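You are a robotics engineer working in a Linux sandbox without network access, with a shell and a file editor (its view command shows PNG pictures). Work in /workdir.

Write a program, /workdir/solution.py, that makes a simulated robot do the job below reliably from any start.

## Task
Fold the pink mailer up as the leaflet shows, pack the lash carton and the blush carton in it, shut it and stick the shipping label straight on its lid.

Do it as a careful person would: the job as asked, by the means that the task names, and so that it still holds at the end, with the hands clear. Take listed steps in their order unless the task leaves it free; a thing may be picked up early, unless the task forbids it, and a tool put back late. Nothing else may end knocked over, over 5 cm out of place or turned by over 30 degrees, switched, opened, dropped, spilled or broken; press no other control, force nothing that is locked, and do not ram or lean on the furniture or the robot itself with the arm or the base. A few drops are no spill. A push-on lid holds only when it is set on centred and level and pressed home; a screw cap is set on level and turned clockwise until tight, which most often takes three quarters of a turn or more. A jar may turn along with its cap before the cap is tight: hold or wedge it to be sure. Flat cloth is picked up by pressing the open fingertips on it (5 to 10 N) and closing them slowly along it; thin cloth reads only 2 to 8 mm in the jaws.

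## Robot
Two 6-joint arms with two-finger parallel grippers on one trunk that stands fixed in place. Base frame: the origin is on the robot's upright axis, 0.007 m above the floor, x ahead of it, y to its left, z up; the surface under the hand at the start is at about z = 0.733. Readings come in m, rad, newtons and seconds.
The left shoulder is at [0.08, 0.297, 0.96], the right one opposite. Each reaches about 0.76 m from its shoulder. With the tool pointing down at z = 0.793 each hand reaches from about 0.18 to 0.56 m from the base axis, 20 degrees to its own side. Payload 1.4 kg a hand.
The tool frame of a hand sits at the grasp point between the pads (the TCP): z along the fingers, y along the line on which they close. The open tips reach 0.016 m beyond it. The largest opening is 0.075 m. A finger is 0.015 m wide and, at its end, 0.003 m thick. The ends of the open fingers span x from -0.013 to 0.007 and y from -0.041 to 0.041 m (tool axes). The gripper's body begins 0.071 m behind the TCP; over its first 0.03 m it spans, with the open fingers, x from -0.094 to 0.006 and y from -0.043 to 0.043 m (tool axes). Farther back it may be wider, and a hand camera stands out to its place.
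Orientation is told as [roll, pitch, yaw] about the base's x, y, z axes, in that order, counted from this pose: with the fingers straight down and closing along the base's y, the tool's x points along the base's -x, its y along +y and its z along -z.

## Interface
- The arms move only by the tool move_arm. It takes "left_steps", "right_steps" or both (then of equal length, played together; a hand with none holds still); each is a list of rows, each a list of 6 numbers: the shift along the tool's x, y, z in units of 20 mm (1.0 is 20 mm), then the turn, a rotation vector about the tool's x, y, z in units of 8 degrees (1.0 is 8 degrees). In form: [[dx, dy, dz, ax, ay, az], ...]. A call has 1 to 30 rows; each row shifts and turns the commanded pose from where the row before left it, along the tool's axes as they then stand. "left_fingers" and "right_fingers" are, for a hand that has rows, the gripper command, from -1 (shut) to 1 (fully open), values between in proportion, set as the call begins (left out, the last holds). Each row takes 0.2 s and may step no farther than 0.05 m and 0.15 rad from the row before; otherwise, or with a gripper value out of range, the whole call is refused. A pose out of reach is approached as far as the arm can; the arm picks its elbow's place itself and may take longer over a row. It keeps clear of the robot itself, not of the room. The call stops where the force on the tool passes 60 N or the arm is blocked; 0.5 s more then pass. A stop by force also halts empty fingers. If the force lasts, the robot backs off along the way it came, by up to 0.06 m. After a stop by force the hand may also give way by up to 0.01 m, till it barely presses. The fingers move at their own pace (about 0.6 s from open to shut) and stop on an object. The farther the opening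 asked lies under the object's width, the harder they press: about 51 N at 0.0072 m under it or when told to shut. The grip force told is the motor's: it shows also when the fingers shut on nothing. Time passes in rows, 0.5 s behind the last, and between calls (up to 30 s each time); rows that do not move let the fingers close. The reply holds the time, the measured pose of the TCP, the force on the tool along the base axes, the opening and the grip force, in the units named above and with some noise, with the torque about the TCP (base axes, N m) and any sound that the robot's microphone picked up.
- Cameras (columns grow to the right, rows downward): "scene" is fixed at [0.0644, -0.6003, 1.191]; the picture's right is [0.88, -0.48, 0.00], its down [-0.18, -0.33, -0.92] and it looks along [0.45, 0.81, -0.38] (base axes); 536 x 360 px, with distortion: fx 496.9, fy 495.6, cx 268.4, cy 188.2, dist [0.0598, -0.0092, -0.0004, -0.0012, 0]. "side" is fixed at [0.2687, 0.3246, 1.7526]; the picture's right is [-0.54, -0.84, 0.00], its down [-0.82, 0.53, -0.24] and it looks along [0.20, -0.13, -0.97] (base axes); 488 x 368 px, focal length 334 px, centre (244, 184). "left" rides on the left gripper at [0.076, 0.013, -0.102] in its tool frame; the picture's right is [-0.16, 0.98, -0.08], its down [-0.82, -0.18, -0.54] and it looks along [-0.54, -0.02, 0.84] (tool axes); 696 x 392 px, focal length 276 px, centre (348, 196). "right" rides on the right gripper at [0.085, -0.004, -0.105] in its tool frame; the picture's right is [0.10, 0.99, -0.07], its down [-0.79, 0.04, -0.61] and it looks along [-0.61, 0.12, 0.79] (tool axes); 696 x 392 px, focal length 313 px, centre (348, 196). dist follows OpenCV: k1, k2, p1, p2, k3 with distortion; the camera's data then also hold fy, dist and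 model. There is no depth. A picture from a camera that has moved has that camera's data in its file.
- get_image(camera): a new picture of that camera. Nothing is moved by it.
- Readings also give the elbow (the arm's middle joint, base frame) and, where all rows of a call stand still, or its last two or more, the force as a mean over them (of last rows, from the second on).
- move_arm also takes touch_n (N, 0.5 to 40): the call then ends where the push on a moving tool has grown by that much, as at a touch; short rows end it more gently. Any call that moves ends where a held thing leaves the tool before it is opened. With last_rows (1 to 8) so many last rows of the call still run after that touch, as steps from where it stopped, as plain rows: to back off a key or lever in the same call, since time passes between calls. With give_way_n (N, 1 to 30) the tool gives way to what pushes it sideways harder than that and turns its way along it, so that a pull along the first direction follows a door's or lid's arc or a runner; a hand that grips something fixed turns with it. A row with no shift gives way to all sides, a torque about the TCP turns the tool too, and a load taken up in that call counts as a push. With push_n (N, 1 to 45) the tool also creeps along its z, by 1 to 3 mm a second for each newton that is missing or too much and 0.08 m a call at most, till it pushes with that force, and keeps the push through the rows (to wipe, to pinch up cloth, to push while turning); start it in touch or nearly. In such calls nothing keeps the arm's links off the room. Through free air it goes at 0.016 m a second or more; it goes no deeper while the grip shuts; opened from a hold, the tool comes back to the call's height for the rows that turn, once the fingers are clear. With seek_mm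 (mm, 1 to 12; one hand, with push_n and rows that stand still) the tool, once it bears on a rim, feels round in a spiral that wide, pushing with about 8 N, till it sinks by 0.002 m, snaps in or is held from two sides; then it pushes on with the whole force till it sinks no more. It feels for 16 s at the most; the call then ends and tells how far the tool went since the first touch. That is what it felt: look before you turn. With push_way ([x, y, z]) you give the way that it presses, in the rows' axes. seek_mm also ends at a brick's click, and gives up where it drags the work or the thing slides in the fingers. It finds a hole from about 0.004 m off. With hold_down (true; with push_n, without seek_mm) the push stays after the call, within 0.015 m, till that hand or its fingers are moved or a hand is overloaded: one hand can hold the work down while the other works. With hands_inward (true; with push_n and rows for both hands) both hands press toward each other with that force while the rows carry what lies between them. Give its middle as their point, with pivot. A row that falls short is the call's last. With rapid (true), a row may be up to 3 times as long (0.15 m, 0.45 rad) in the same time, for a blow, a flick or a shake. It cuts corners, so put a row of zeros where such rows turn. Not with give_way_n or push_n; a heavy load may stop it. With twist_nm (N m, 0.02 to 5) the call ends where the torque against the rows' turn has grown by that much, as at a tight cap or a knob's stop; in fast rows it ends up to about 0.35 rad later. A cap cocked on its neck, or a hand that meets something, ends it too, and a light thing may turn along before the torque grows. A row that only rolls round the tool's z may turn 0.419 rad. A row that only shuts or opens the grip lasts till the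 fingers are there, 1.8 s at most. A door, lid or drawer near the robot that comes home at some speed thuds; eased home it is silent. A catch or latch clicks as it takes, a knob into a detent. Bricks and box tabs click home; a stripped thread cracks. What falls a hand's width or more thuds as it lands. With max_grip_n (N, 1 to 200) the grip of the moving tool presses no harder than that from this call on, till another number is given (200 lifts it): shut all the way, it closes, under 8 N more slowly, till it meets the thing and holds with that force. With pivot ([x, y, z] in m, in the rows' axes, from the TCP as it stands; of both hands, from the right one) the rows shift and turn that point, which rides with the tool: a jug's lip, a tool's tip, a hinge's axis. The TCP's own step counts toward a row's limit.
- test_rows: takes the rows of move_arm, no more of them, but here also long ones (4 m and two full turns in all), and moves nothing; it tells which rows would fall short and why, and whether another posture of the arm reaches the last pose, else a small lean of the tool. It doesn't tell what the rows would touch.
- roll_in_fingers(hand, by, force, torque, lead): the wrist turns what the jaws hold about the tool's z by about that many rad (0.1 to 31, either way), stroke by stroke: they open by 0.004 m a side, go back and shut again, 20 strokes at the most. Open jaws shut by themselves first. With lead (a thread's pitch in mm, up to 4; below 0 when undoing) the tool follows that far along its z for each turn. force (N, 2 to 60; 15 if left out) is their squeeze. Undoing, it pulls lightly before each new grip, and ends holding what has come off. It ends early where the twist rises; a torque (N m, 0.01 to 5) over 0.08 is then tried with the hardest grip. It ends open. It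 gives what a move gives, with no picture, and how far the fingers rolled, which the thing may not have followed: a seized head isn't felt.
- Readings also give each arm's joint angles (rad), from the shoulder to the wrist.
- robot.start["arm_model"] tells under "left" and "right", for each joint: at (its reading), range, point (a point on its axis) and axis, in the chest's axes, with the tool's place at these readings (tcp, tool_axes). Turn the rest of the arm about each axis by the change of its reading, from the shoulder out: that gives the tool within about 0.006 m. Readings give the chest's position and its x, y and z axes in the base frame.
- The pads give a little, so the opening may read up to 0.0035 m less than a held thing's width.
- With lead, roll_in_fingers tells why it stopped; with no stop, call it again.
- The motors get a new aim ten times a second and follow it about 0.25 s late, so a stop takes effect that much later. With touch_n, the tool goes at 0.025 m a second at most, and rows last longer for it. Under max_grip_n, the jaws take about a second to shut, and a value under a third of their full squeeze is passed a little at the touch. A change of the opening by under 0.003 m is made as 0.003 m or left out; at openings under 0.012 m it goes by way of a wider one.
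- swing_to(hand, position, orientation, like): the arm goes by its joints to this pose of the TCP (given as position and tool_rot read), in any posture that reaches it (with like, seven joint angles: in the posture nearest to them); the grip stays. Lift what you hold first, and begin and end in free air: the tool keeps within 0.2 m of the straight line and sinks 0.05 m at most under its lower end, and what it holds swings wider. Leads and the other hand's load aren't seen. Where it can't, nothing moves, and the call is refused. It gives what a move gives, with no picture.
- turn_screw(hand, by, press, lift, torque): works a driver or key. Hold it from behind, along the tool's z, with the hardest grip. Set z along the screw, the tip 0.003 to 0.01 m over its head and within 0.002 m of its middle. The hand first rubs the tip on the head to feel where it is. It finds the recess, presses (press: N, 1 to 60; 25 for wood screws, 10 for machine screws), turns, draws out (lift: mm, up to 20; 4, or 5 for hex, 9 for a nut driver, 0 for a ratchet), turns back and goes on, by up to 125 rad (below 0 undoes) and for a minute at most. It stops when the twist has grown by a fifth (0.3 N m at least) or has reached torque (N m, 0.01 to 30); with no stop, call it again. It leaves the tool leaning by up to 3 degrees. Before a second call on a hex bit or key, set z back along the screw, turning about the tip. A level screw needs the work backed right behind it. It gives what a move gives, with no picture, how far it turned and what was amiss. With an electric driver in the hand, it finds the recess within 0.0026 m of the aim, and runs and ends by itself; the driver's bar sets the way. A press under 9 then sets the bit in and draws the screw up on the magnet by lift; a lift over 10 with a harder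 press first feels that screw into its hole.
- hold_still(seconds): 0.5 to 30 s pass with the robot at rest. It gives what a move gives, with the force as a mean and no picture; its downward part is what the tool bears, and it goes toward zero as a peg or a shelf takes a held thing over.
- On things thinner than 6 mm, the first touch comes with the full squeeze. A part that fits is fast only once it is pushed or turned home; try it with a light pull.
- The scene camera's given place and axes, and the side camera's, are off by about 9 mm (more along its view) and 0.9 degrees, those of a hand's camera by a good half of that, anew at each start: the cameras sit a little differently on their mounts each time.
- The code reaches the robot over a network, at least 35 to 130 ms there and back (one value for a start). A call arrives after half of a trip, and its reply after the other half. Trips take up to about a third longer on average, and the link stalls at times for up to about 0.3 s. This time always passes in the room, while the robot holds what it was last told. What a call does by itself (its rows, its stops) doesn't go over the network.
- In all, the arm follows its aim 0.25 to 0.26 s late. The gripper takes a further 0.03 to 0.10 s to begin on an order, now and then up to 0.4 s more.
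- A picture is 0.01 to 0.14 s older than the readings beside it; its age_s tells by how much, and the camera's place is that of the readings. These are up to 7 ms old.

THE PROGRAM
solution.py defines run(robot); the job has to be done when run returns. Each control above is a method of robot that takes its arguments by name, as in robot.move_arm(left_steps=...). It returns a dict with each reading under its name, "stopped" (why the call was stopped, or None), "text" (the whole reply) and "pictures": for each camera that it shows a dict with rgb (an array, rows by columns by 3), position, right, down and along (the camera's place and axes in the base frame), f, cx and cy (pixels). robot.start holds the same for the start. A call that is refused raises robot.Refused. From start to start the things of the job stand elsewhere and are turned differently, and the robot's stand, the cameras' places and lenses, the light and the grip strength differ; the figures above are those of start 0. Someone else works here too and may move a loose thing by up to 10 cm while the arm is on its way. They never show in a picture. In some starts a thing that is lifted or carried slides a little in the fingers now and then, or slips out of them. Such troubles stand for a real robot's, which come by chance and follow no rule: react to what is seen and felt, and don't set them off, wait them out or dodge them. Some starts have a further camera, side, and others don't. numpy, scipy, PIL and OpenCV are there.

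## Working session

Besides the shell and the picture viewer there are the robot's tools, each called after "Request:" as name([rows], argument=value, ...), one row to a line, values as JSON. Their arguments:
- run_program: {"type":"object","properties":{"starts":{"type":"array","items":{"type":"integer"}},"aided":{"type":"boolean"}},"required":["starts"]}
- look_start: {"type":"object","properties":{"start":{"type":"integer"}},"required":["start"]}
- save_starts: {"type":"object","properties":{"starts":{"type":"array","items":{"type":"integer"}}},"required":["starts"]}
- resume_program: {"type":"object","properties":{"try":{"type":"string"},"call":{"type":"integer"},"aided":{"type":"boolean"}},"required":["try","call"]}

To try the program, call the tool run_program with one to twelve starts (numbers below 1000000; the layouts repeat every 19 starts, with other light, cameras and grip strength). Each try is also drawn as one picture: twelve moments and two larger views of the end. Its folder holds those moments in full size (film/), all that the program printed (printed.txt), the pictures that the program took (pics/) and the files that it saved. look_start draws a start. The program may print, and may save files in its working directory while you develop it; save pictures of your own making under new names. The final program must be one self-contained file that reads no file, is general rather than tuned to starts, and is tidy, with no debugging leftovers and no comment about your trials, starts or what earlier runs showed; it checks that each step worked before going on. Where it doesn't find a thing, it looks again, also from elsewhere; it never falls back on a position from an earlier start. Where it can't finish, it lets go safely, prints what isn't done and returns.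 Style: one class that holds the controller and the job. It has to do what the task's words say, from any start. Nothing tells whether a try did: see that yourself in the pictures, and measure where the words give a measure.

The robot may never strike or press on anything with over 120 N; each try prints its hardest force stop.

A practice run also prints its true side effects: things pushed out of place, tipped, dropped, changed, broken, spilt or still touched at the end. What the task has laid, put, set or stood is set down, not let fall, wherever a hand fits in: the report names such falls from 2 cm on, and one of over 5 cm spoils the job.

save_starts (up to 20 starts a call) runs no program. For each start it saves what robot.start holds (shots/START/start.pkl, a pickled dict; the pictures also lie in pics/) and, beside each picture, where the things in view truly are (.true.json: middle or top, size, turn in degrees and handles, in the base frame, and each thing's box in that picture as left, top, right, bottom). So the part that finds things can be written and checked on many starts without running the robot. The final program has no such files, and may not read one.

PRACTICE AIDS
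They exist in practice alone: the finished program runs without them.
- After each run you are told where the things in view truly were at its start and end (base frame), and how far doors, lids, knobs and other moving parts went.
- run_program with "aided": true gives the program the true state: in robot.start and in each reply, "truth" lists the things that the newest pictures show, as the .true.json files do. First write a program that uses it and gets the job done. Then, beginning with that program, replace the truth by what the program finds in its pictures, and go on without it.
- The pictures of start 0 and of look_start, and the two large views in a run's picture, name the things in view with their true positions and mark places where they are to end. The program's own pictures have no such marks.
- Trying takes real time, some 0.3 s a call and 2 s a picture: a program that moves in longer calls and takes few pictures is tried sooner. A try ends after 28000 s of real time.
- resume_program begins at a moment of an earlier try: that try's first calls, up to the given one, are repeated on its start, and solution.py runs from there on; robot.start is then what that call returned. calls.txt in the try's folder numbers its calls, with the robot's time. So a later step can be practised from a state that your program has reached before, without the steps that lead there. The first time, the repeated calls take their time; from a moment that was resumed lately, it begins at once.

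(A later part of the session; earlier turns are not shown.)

```bash
cd /workdir && cat src/f_lid.py && cat x.sh
```

```text
    # ---------------------------------------------------------------- the lid

    def over_tray(self, hand):
        """A path point from which the hand can come down on the open lid."""
        return self.near(hand, (-170, 10, 220), slant(35, 10), (-1, 0, 0))

    def turn_wing(self, hand):
        """Pinches a wing, pulls the lid upright by it and bends it so that it stays half way in."""
        def point(lid, angle, back=0, pull=0):
            along = turn(1, (11 - angle / 10) * DEG) @ slant(90, -35)
            return self.near(hand, (-108, 184, CARD / 2) - back * along, along, push=(0, -pull, 0),
                             on=self.panel("left wing", lid=lid, wing=angle))

        lid, wing = self.angles["lid"], self.angles[hand + " wing"]
        self.go(hand, [self.aside(hand), point(lid, wing, 75), point(lid, wing)], 44, speed=200); status(self, "astride", hand); snap(self, "t")
        self.grip_card(hand, "lid's wing")
        if lid < -6:
            self.go(hand, [point(lid / 2, wing, 0, 2)] + [point(14, 20, 0, 3)] * 2); status(self, "upright", hand)
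        self.go(hand, [point(0, angle) for angle in (35, 60, 85, 102)]); status(self, "turned", hand); snap(self, "t f")
        self.go(hand, [point(0, 80), point(0, 60), point(0, 50, 70)], 44); status(self, "off", hand)
        self.angles["lid"] = 0

    def fold_wing(self, hand, jaws):
        """Pushes a wing on round with one finger and narrows the jaws over it and the lid; it springs back square."""
        def point(angle, push=0, gap=3, radius=39, width=66):
            frame = self.panel("left wing", lid=self.angles["lid"] + 2.5 * push * np.cos(angle * DEG), wing=angle)
            place = carry(frame, (-87.2 - radius, 172 + angle / 17, -gap))
            return self.near(hand, place, slant(42, 0), (1, 0, 0), push * frame[:3, 2], (0, width / 2, 0))

        half_round = self.near(hand, (-190, 20, 130), slant(45, 0))
        self.go(hand, [half_round, point(20, 0, 16, 80), point(40, 0, 8, 28)], 66, speed=200); status(self, "at", hand); snap(self, "t")
        self.go(hand, [point(54, 0.5, 3, 29), point(70, 3, 3, 32), point(90, 3.3, 3, 34)], speed=100); status(self, 90, hand); snap(self, "t")
        self.go(hand, [point(115, 3.3, 3, 35), point(135, 3.3, 3, 37)], speed=100); status(self, 135, hand); snap(self, "t f")
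        path = [point(angle, 0, 2, 38, width) for angle, width in [(135, 50), (145, 26)] + [(165, 14)] * 3]
        self.go(hand, path, jaws, squeeze=200); status(self, 170, hand); snap(self, "t")
        path = [path[-1], point(150, 0, 2, 34, 36), point(120, 0, 2, 34), point(80, 0, 40, 34)]
        self.go(hand, path + [half_round, self.aside(hand)], 66); status(self, "off", hand)

    def fold_tuck(self, hand):
        """Pinches the tuck flap on the upright lid and bends it so that it stays half way in."""
        def point(angle, lid, back=0):
            along = slant(90, -65)
            return self.near(hand, (-55, 258, CARD / 2) - back * along, along, (-1, 0, 0),
                             on=self.panel("tuck", lid=lid, tuck=angle))

        above = self.near(hand, (-115, carry(self.panel("lid"), (0, 270, 0))[1], 215), slant(30, 0), (-1, 0, 0))
        self.go(hand, [self.over_tray(hand), above, point(0, self.angles["lid"])], 36, speed=200); status(self, "at", hand)
        self.grip_card(hand, "tuck flap")
        self.go(hand, [point(angle, -5) for angle in (20, 45, 70, 92)]); status(self, 90, hand)
        self.go(hand, [point(70, -3), point(45, 0)]); status(self, 45, hand)
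        self.go(hand, [point(45, 0, back) for back in (0, 0, 50)], 36); status(self, "off", hand)

    def lower_lid(self):
        """Pushes the lid down with its tuck flap outside, so that it stays half shut."""
        def point(lid, up=0, press=0):
            place = carry(self.panel("tuck", lid=lid), (-10, 250, 0)) + [0, 20, up]
            return self.near("left", place, slant(35, 0), (-1, 0, 0), (0, 0, -press))

        lid = self.angles["lid"]
        self.go("left", [self.over_tray("left"), point(lid, 45)], 40, speed=200); status(self, "over", "left")
        self.go("left", [point(lid, 3)] + [point(angle, 0, 1.8) for angle in np.linspace(lid + 12, 80, 5)], speed=100); status(self, 80, "left")
        self.go("left", [point(50), point(45, 40)]); status(self, "off", "left")

    def horn(self, y, z, pitch, push=(0, 0, 0)):
        """The path point at which the back of a left finger, with the jaws 60 mm open, faces the tuck flap."""
        return self.near("left", (20, y, z), slant(pitch, 90) + [0.6, 0, 0], (-1, 0, 0), push, (0, -30, 0))

    def behind(self, x=-12, y=64.5, z=33, push=0):
        """The path point at which the right hand backs the mailer's back wall."""
        return self.near("right", (x, y, z), slant(58, 0), push=(0, -push, 0), at=(-25, y, 55))

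    def hook_tuck(self):
        """Bends the tuck flap in by its edge with a left finger, which ends between it and the front wall."""
        def bend(lid, tuck, pitch, force):
            """Pushes the flap's edge toward the lid's hinge; tells by how much the finger fell short."""
            edge = carry(self.panel("tuck", lid=lid, tuck=tuck), (0, 286, 0))
            push = force * unit([0, 56.5, 57] - edge)
            self.move(speed=60, left=[self.horn(edge[1] - 5.5, edge[2] - 18, pitch, push)],
                      right=[self.behind(push=0.9 * push[1])]); status(self, f"bend {tuck} {force:.1f}", "left", "right"); snap(self, "L", 1.5)
            return -self.lag("left") @ self.box[:3, 1]

        lid, tuck = self.angles["lid"], self.angles["tuck"]
        _, y, z = carry(self.panel("tuck"), (0, 286, 0))
        self.move(fingers={"left": 60, "right": 46}, speed=200,
                  left=[self.horn(y - 24, z + 25, 0)] * 2 + [self.horn(y - 22, z - 18, -8)],
                  right=[self.behind(-130, 74, 120), self.behind(-30, 74, 50), self.behind()])
        self.settle(*SIDE); status(self, "behind", *SIDE)
        force = 0
        for *step, more in ((lid, tuck + 12, -8, 1.2), (lid / 2 + 21, 78, -6, 0.8), (41, 98, -2, 0.5),
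                            (43, 112, 4, 0.3), (50, 112, 10, 0), (58, 112, 18, 0)):
            force = np.clip(force + more + 0.08 * bend(*step, force + more), 0, 4.5)
        self.move(left=[self.horn(-49, 46, 27)] * 2, right=[self.behind()]); status(self, "hooked", *SIDE); snap(self, "L", 1.5)

    def tuck_in(self):
        """Pushes the lid down with the right jaws astride its front edge; the left finger serves as a shoehorn."""
        def fork(lid, up=0, press=0):
            place = carry(self.panel("lid", lid=lid), (-66, 229 - 27 / np.sin(lid * DEG), 0)) + [0, -19, up]
            return self.near("right", place, slant(52, 0), (-1, 0, 0), (0, -0.4 * press * np.cos(lid * DEG), -press))

        self.go("right", [self.behind(y=84), self.behind(-70, 80, 135), fork(50, 45)], 34, speed=200)
        self.settle("right", within=2); status(self, "above", *SIDE)
        self.go("right", [fork(54, 3), fork(60, 0, 3)], speed=60)
        for press in (6, 10, 14):
            self.go("right", [fork(70, 0, press)] * 2, speed=60)
            if self.tip("right")[2, 3] < fork(63, 6)[0][2, 3]:
                break
        status(self, f"in{'abcd'[press // 4 - 1]}", *SIDE); snap(self, "L f", 1.2)
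        self.move(speed=60, left=[self.horn(-55, 66, 27), self.horn(-66, 105, 27)], right=[fork(72, 0, 5)]); status(self, "out", *SIDE)
        self.move(speed=100, left=[self.shifted("left", (-60, -20, 20))], right=[fork(85, 0, 6)])
        self.go("right", [fork(85), fork(85), fork(85, 40)], 50); status(self, "shut", *SIDE)

    def on_top(self, hand, x, y, up, press=0):
        """The path point at which shut fingertips press on the shut lid."""
        return self.near(hand, (x, y, LID_TOP + up), slant(25, 0), (-1, 0, 0), (0, 0, -press))

    def press_lid(self):
        """Presses the lid home and holds it there until its crease has set."""
        point = partial(self.on_top, "right", -30, -22)
        self.go("right", [point(45), point(0), point(0, 14)], 0, speed=100)
        self.wait(7); status(self, "held", "right")
        height = self.place_of("right")[2]
        self.go("right", [point(0), point(70)]); status(self, "off", "right")
        require(abs(height - LID_TOP) < 10, "the lid did not go down")
#!/bin/bash
# x.sh run from to : log lines between two call numbers
awk -v a=$2 -v b=$3 '/^\[/{n=substr($1,2)+0} n>=a&&n<=b' /workdir/runs/$1/out.txt | grep -vE "\] seen|\[.stops so far: .*. *\]$" | sed -E "s/ F\[[^]]*\]//g; s/^\[([0-9]+) [0-9.]+\]/\1/; s/ (${H:-lbe|lfe|llw|l})=-?[0-9]+//g; s/\[ /[/g" | tr -s ' ' | cut -c1-${W:-150}
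```

```bash
cd /workdir && cat src/h_job.py
```

```text
    # ---------------------------------------------------------------- the job, stage by stage

    def survey(self):
        """Calibrates on the blank, finds the table and the things on it, and plans where to work."""
        self.look_round(self.calibrate())
        self.find_label()
        self.plan_places(); dprint({k: v[:2, 3].round().tolist() for k, v in self.places.items()}, self.corner[:2, 3])

    def lay_out(self):
        """Moves the cartons out of the way and slides the blank to where both hands reach it."""
        self.clear_room()
        self.locate(SIDE)
        self.bring_blank()

    def raise_walls(self):
        """Creases the front and back walls so that they stay up."""
        angles = self.angles
        if max(angles["front"], angles["back"]) < 12:
            self.bring_blank()
            self.bend_back_wall(self.places["walls"])
            self.locate(["left"], {"back": 22, "left back ear": 22})
            require(angles["back"] >= 12, "the back wall stayed flat")
        if angles["front"] < 20:
            self.raise_front_wall()
        else:
            self.take_front_wall("right", partial(self.on_front_wall, "right", max(40, angles["front"])))
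        self.crease_front_wall()
        self.take_wing()
        self.crease_back_wall()
        self.leave_front_wall("right")
        self.locate(SIDE, {"front": 61, "back": 90, "lid": -32,
                           "left back ear": -41, "right back ear": -41, "left front ear": 16})
        require(angles["front"] > 40 and angles["back"] > 70, "a wall sprang back too far")

    def build_side(self, hand):
        """Folds a side's ears in, raises its outer wall, rolls the inner wall over them and locks it."""
        angles, outer, inner = self.angles, hand + " outer", hand + " inner"
        self.hold_front_wall(OTHER[hand], self.places[hand])
        self.locate([hand])
        if angles[outer] < 75:
            self.clicked = False
            for berth, wall in product((0, 4, 8), ("back", "front")):
                if angles[f"{hand} {wall} ear"] < 68:
                    self.fold_ear(hand, wall, berth)
                    self.locate([hand], {f"{hand} {wall} ear": 85})
            require(min(angles[hand + " back ear"], angles[hand + " front ear"]) >= 62, "an ear sprang back too far")
            if angles[outer] < 28:
                if not self.rolled:
                    self.straighten_back_wall(hand)
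                self.lift_side(hand)
                self.locate([hand], {outer: 44, inner: 0})
                require(angles[outer] >= 28, "the outer wall stayed down")
            self.roll_side(hand)
            self.lock_side(hand)
        for tries in range(3):
            self.locate([hand], {outer: 90, inner: 86})
            require(angles[outer] >= 75, "the inner wall did not lock")
            self.press_ridge(hand)
            if self.clicked:
                break
            require(tries < 2, "the tabs did not click home")
            self.lock_side(hand, from_above=True)
        self.leave_front_wall(OTHER[hand])
        self.locate(SIDE, {outer: 90, inner: 90})
        require(angles[outer] >= 75, "the side came open again")
        loose = set(self.loose_creases()) | {hand + " top"}
        self.rolled.add(hand)
        angles.update(dict.fromkeys(loose - set(self.loose_creases()), 90))

    def pack(self):
        """Lays both cartons in the tray where the lid's flaps pass them."""
        self.go("right", [self.near("right", (-260, -80, 150), slant(20, 25), slant(90, -120))])
        shifts = dict.fromkeys(CARTONS, 0)
        for _ in range(12):
            self.look_into_tray()
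            name = next((name for name in CARTONS if self.jut(name) > 1 + 1.5 * shifts[name]), None)
            if name is None:
                return self.locate(SIDE)
            if self.in_tray(self.cartons[name][0]):
                self.shift_carton(name)
                shifts[name] += 1
            else:
                self.bring_carton(name)
        raise RuntimeError("a carton is not in its place in the tray")

    def bend_flaps(self, hand):
        """Folds the lid's wing on a hand's side; the right hand then creases the tuck flap too."""
        angles, wing = self.angles, hand + " wing"
        self.hold_front_wall(OTHER[hand], self.places["lid"] if hand == "left" else None)
        self.locate([hand])
        if angles[wing] < 40:
            self.turn_wing(hand)
        for least, jaws in ((83, 14), (82, 12), (80, 0)):
            if angles[wing] < least:
                self.fold_wing(hand, jaws)
                self.locate([hand], {wing: 85})
        require(angles[wing] >= 80, "the wing sprang back too far")
        if hand == "right":
            self.fold_tuck(hand)
        self.leave_front_wall(OTHER[hand])
        self.locate(SIDE, {"lid": 0, "tuck": 44} if hand == "right" else ())
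        require(hand == "left" or angles["tuck"] > 25, "the tuck flap sprang back too far")

    def shut(self):
        """Lowers the lid, tucks its flap in behind the front wall and presses it home."""
        if self.angles["lid"] < 30:
            self.lower_lid()
            self.locate(SIDE, {"lid": 43, "tuck": self.angles["tuck"]})
        if self.angles["lid"] < 66:
            self.hook_tuck()
            self.tuck_in()
            self.locate(SIDE, {"lid": 88, "tuck": 90})
            require(self.angles["lid"] >= 66, "the tuck flap did not stay in")
        self.press_lid()
        self.angles["tuck"] = 90
        self.locate(SIDE, {"lid": 90})
        require(self.angles["lid"] > 87.5, "the lid is not home")

    def stick_label(self):
        """Takes the label off its feeder and sticks it on the middle of the lid."""
        if not self.label_on_lid():
            lid, rake = self.take_label()
            self.lay_label(self.line_label_up(lid, rake), rake)
            require(self.label_on_lid(), "the label does not lie straight on the lid")

    def back_off(self):
        """Puts back what a hand carries, lets go of the mailer and takes both hands clear."""
        for hand in sorted(SIDE, key=lambda name: -self.load[name][0, 2]):
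            with suppress(RuntimeError, self.robot.Refused):
                if hand in self.way_back:
                    self.go(hand, self.rise(hand, 90) + self.way_back.pop(hand), speed=100)
            with suppress(RuntimeError, self.robot.Refused):
                here = self.tip(hand)
                self.go(hand, [(here, SLACK)] * 3, min(75, self.opening(hand) + 30))
                self.go(hand, [(here @ pose((0, 0, -45)), SLACK)])
            with suppress(RuntimeError, self.robot.Refused):
                self.go(hand, self.rise(hand))
            with suppress(RuntimeError, self.robot.Refused):
                self.go(hand, [self.stand_by(hand)])

    def stages(self):
        """The job's stages in their order, by name."""
        return {"finding the things": self.survey,
                "laying the blank out": self.lay_out,
                "raising the front and back walls": self.raise_walls,
                "folding the right side": partial(self.build_side, "right"),
                "folding the left side": partial(self.build_side, "left"),
                "packing the cartons": self.pack,
                "folding the left wing": partial(self.bend_flaps, "left"),
                "folding the right wing and the tuck flap": partial(self.bend_flaps, "right"),
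                "shutting the lid": self.shut,
                "sticking the label on": self.stick_label}

    def attempt(self, name, stage):
        """Does a stage and tells whether it worked; after a trouble it backs off, looks anew and tries again."""
        for tries in range(4):
            try:
                if tries and self.places:
                    self.locate(SIDE, self.angles)
                stage()
                return True
            except (RuntimeError, self.robot.Refused) as trouble:
                print(f"Trouble while {name}: {trouble}."); troubled(self)
                self.back_off()
        return False

    def work(self):
        """Does the whole job and prints how it ended."""
        stages = self.stages()
        for index, (name, stage) in enumerate(stages.items()):
            if not self.attempt(name, stage):
                print("Not done: " + ", ".join(list(stages)[index:]) + ".")
                return
        print("The mailer is folded, packed, shut and labelled.")
```

```bash
cd /workdir && for s in 1007 1018 1024; do echo "=== $s"; grep -nE "== state|TROUBLE" runs/135_start$s/out.txt | cut -c1-200; done
```

```text
=== 1007
2:== state 32 cal
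18:TROUBLE check_call:628 <slide_blank:1247 <bring_blank:1260 <lay_out:2038 stopped in row 2 (left hand): the force on the tool passed its limit at 60 N (the readings are from after the stop); the com
26:== state 116 placed
65:== state 173 walls
109:== state 255 rside
152:== state 334 lside
170:== state 425 packed
191:== state 468 wing1
210:== state 505 tuck
229:TROUBLE shut:2138 the tuck flap did not stay in
246:TROUBLE press_lid:1771 <shut:2139 the lid did not go down
250:TROUBLE press_lid:1771 <shut:2139 the lid did not go down
254:TROUBLE press_lid:1771 <shut:2139 the lid did not go down
=== 1018
2:== state 32 cal
19:== state 90 placed
58:== state 147 walls
109:== state 241 rside
152:== state 320 lside
170:== state 401 packed
191:== state 444 wing1
210:== state 481 tuck
230:TROUBLE locate:1123 <shut:2137 the mailer was lost from sight
233:TROUBLE command:535 <hook_tuck:1732 <shut:2135 the right hand can't reach [449.  98. 883.]
236:TROUBLE command:535 <hook_tuck:1732 <shut:2135 the right hand can't reach [477.  86. 882.]
239:TROUBLE command:535 <hook_tuck:1732 <shut:2135 the right hand can't reach [488.  33. 881.]
=== 1024
2:== state 32 cal
29:== state 108 placed
72:== state 175 walls
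127:== state 270 rside
169:== state 348 lside
187:== state 430 packed
202:== state 463 wing1
220:== state 499 tuck
238:TROUBLE shut:2138 the tuck flap did not stay in
253:TROUBLE shut:2138 the tuck flap did not stay in
268:TROUBLE shut:2138 the tuck flap did not stay in
283:TROUBLE shut:2138 the tuck flap did not stay in
```

```bash
cd /workdir && cat src/b_core.py
```

```text
class MailerJob:
    """The controller of both arms and the job that they do."""

    def __init__(self, robot):
        self.robot = robot
        self.reading = robot.start
        self.clicked = False  # whether a click has been heard since a side was begun

        self.aim = {hand: self.read_tool(hand) for hand in SIDE}  # the tool poses last commanded
        self.goal = {hand: (self.aim[hand] @ pose(TIP), SLACK) for hand in SIDE}  # the path points behind them
        self.load = {hand: SLACK for hand in SIDE}  # each hand's own push, without what it meets the other's with
        self.errors = {hand: np.zeros(12) for hand in SIDE}  # each arm's calibration
        self.trim = {hand: np.zeros(6) for hand in SIDE}  # the joints' corrections for friction and weight
        self.adrift = set()  # the hands whose commands a stop has reset
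        self.way_back = {}  # the paths on which hands put back what they carry

        pictures = robot.start["pictures"]
        self.mount = {hand: invert(self.aim[hand]) @ camera_pose(pictures[hand]) for hand in SIDE}
        self.fixed_eye = {name: camera_pose(pictures[name]) for name in pictures if name not in SIDE}
        self.colours = {}  # how the table and the card look to each camera in use
        self.unhidden = {}  # the pixels of the hands' cameras that the open fingers leave free

        self.table = 740.0  # the table's height, measured in the calibration
        self.corner = None  # the frame at the table's near left corner
        self.middle = 0.0  # the y about which the hands look round
        self.box = pose((400, 0, self.table))  # the mailer's frame
        self.held = self.box  # that frame as it was when a hand took the front wall
        self.angles = dict.fromkeys(PANELS, 0.0)
        self.rolled = set()  # the sides that are locked
        self.places = {}  # the mailer's frame for each stage
        self.cartons = {}  # each carton's frame and size
        self.label = None  # the label's frame on its feeder

    # ---------------------------------------------------------------- readings

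    def read_tool(self, hand):
        """The tool's pose as the motors read it."""
        rot = Rotation.from_euler("xyz", self.reading[hand + "_tool_rot"]).as_matrix() @ DOWN
        return pose(1000 * np.asarray(self.reading[hand + "_position"]), rot)

    def read_joints(self, hand):
        """The arm's joint angles as the motors read them."""
        return arm_joints(hand, self.read_tool(hand))[0]

    def tool(self, hand):
        """The tool's pose, corrected for the arm's errors and for how it gives under a push."""
        joints = self.read_joints(hand)
        if self.goal[hand][1].any():
            joints -= GIVE * (arm_joints(hand, self.aim[hand])[0] - self.trim[hand] - joints)
        return true_tool(hand, joints, self.errors[hand])

    def tip(self, hand):
        """The pose of the point midway between the fingertips."""
        return self.tool(hand) @ pose(TIP)

    def opening(self, hand):
        """How far the jaws are open."""
        return 1000 * self.reading[hand + "_gripper_width"]

    def look(self, camera):
        """A view: a new picture with its camera's corrected pose."""
        view = dict(self.robot.get_image(camera=camera)["pictures"][camera], name=camera)
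        if camera in SIDE:
            view.update(joints=self.read_joints(camera), eye=self.tool(camera) @ self.mount[camera])
        else:
            view.update(eye=self.fixed_eye[camera])
        return view

    # ---------------------------------------------------------------- motion

    def motor_joints(self, hand, tip):
        """The joint readings at which the fingertips truly have this pose."""
        wanted = tip @ pose(-TIP)
        target = arm_joints(hand, wanted)[0]
        joints = target
        for _ in range(2):
            joints = joints + target - arm_joints(hand, true_tool(hand, joints, self.errors[hand]))[0]
        return joints

    def command(self, hand, tip, push):
        """The tool pose to ask for, so that the soft arm has its fingertips at tip while they push with push."""
        possible = within_reach(hand, tip, self.read_joints(hand))
        gap = invert(tip) @ possible
        if np.linalg.norm(gap[:3, 3]) > 10 or np.linalg.norm(to_rotvec(gap[:3, :3])) > 0.5:
            raise RuntimeError(f"the {hand} hand can't reach {tip[:3, 3].round()}")
        bent(self, hand, gap)
        joints = self.motor_joints(hand, possible)
        frames = arm_frames(hand, joints)
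        strain = joint_torques(frames, tip[:3, 3], *push) * (1 + GIVE) / STIFFNESS
        lead = np.linalg.norm((arm_frames(hand, joints + strain)[6] - frames[6])[:3, 3])
        joints += self.trim[hand] + strain * MOST_LEAD / max(lead, MOST_LEAD)
        frames = arm_frames(hand, np.clip(joints, LOW + 0.04, HIGH - 0.04))
        for _ in range(2):
            frames[6] = pose((max(0, 3 - body_gap(frames)), 0, 0)) @ frames[6]
        return frames[6]

    def braced(self, hand, tip, push):
        """The path point at which a hand that holds the mailer down meets the other hand's sideways push."""
        here, force = self.goal[hand][0], -0.8 * push[0] * [1, 1, 0]
        twist = np.cross((tip - here)[:3, 3], force) * [0, 0, self.opening(hand) > 1]
        return here, self.load[hand] + [force, twist]

    def move(self, fingers=None, speed=150, squeeze=None, **paths):
        """Takes the hands together through lists of (fingertip pose, push), at most at speed in mm/s.

        A hand that has no list and holds the mailer down pushes back against the other.
        """
        self.load.update({hand: path[-1][1] for hand, path in paths.items()})
        for hand in set(SIDE) - set(paths):
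            if self.load[hand][0, 2] < 0.1 - HOLD and self.goal[hand][0][2, 3] < self.table + 60:
                paths[hand] = [self.braced(hand, *point) for point in paths[OTHER[hand]]]
        stops = {hand: [] for hand in paths}
        for index in range(max(map(len, paths.values()))):
            goals = {hand: path[min(index, len(path) - 1)] for hand, path in paths.items()}
            count = 1
            for hand, (tip, push) in goals.items():
                step = invert(self.goal[hand][0]) @ tip
                count = max(count, np.linalg.norm(step[:3, 3]) / (0.2 * speed),
                            np.linalg.norm(to_rotvec(step[:3, :3])) / 0.125,
                            np.linalg.norm(push[0] - self.goal[hand][1][0]) / 6)
            count = int(np.ceil(count))
            for hand, (tip, push) in goals.items():
                start, load = self.goal[hand]
                stops[hand] += [self.command(hand, on_the_way(hand, start, tip, share), load + (push - load) * share)
                                for share in np.arange(1, count + 1) / count]
                self.goal[hand] = (tip, push)
        options = {hand + "_fingers": width / 37.5 - 1 for hand, width in (fingers or {}).items()}
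        self.send(stops, options if squeeze is None else dict(options, max_grip_n=squeeze))

    def go(self, hand, path, width=None, **options):
        """Takes one hand through path points, its jaws going to a width as it sets out."""
        self.move(fingers=None if width is None else {hand: width}, **options, **{hand: path})

    def send(self, stops, options):
        """Turns commanded tool poses into rows and plays them; a call that ends as the jaws' load gives way goes on."""
        rows, served = {hand: [] for hand in stops}, []
        for index, aims in enumerate(zip(*stops.values())):
            steps = [invert(self.aim[hand]) @ aim for hand, aim in zip(stops, aims)]
            count = int(max(max(np.linalg.norm(s[:3, 3]) / 48, np.linalg.norm(to_rotvec(s[:3, :3])) / 0.147)
                            for s in steps)) + 1
            served += [index] * count
            for hand, aim, step in zip(stops, aims, steps):
                spin = to_rotvec(step[:3, :3]) / count
                rows[hand] += [np.r_[from_rotvec(-i * spin) @ step[:3, 3] / count / 20, spin / (8 * DEG)].tolist()
                               for i in range(count)]
                self.aim[hand] = aim
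        for first in range(0, len(served), 30):
            self.note(self.robot.move_arm(**{h + "_steps": r[first:first + 30] for h, r in rows.items()}, **options))
            row = self.harmless_end({hand: steps[first:] for hand, steps in rows.items()})
            if row is not None:
                return self.send({hand: aims[served[first + row]:] for hand, aims in stops.items()}, options)
            self.check_call()

    def harmless_end(self, rows):
        """The index of the row at which the last call ended early although it may go on, or None.

        That is so where the jaws' load gave way, and where a hand that stands still has been twisted by the work.
        """
        slip = re.search(r"row (\d+).*left the tool", self.reading["stopped"] or "")
        twist = re.search(r"(\w+) hand out of reach.*row (\d+):.*posture; short by 0.0 m", self.reading["text"])
        if twist and not np.any(np.round(rows[twist[1]][int(twist[2]) - 1], 3)):
            self.aim[twist[1]], self.adrift = self.read_tool(twist[1]), set(SIDE)
            return int(twist[2]) - 1
        return int(slip[1]) - 1 if slip else None

    def wait(self, seconds):
        """Lets time pass while the hands keep their places and pushes."""
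        self.note(self.robot.hold_still(seconds=seconds))
        self.check_call()

    def check_call(self):
        """Raises an error if the last call was stopped or fell short; the hands' goals are then where they are."""
        stopped = self.reading["stopped"]
        hands = [hand for hand in SIDE if stopped or hand + " hand out of reach" in self.reading["text"]]
        for hand in hands:
            self.aim[hand], self.adrift = self.read_tool(hand), set(SIDE)
            self.goal[hand], self.trim[hand], self.load[hand] = (self.tip(hand), SLACK), np.zeros(6), SLACK
        require(not hands, stopped or "a place was out of reach")

    def travel(self, width, points):
        """Takes empty hands to path points in free air, where they drop their corrections and get back in step."""
        self.trim.update({hand: np.zeros(6) for hand in points})
        self.move(fingers=dict.fromkeys(points, width), speed=220, **{hand: [point] for hand, point in points.items()})
        for hand in self.adrift & set(points):
            self.anchor(hand)

    def anchor(self, hand):
        """In free air, brings the arm's own command back in step with the aim; a stop leaves them apart."""
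        place, rot = self.aim[hand][:3, 3] / 1000, Rotation.from_matrix(self.aim[hand][:3, :3] @ DOWN).as_euler("xyz")
        with suppress(self.robot.Refused):
            self.note(self.robot.swing_to(hand=hand, position=place.tolist(), orientation=rot.tolist(),
                                          like=list(self.reading[hand + "_joint angles"])))
            self.adrift.remove(hand)

    def note(self, reply):
        """Takes in a call's reply; a stop has set both arms' commands to where they stood."""
        self.reading = reply
        self.clicked |= "click" in reply["text"]
        if reply["stopped"]:
            self.aim, self.adrift = {hand: self.read_tool(hand) for hand in SIDE}, set(SIDE)

    def settle(self, *hands, within=1.0):
        """In free air, corrects the commands for what friction and weight keep the hands from their goals."""
        for _ in range(3):
            off = [h for h in hands if np.linalg.norm(self.tip(h)[:3, 3] - self.goal[h][0][:3, 3]) > within]
            if not off:
                break
            for hand in off:
                miss = self.motor_joints(hand, self.goal[hand][0]) - self.read_joints(hand)
                self.trim[hand] = np.clip(self.trim[hand] + 0.8 * miss, -0.04, 0.04)
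            self.move(**{hand: [self.goal[hand]] for hand in off})
```

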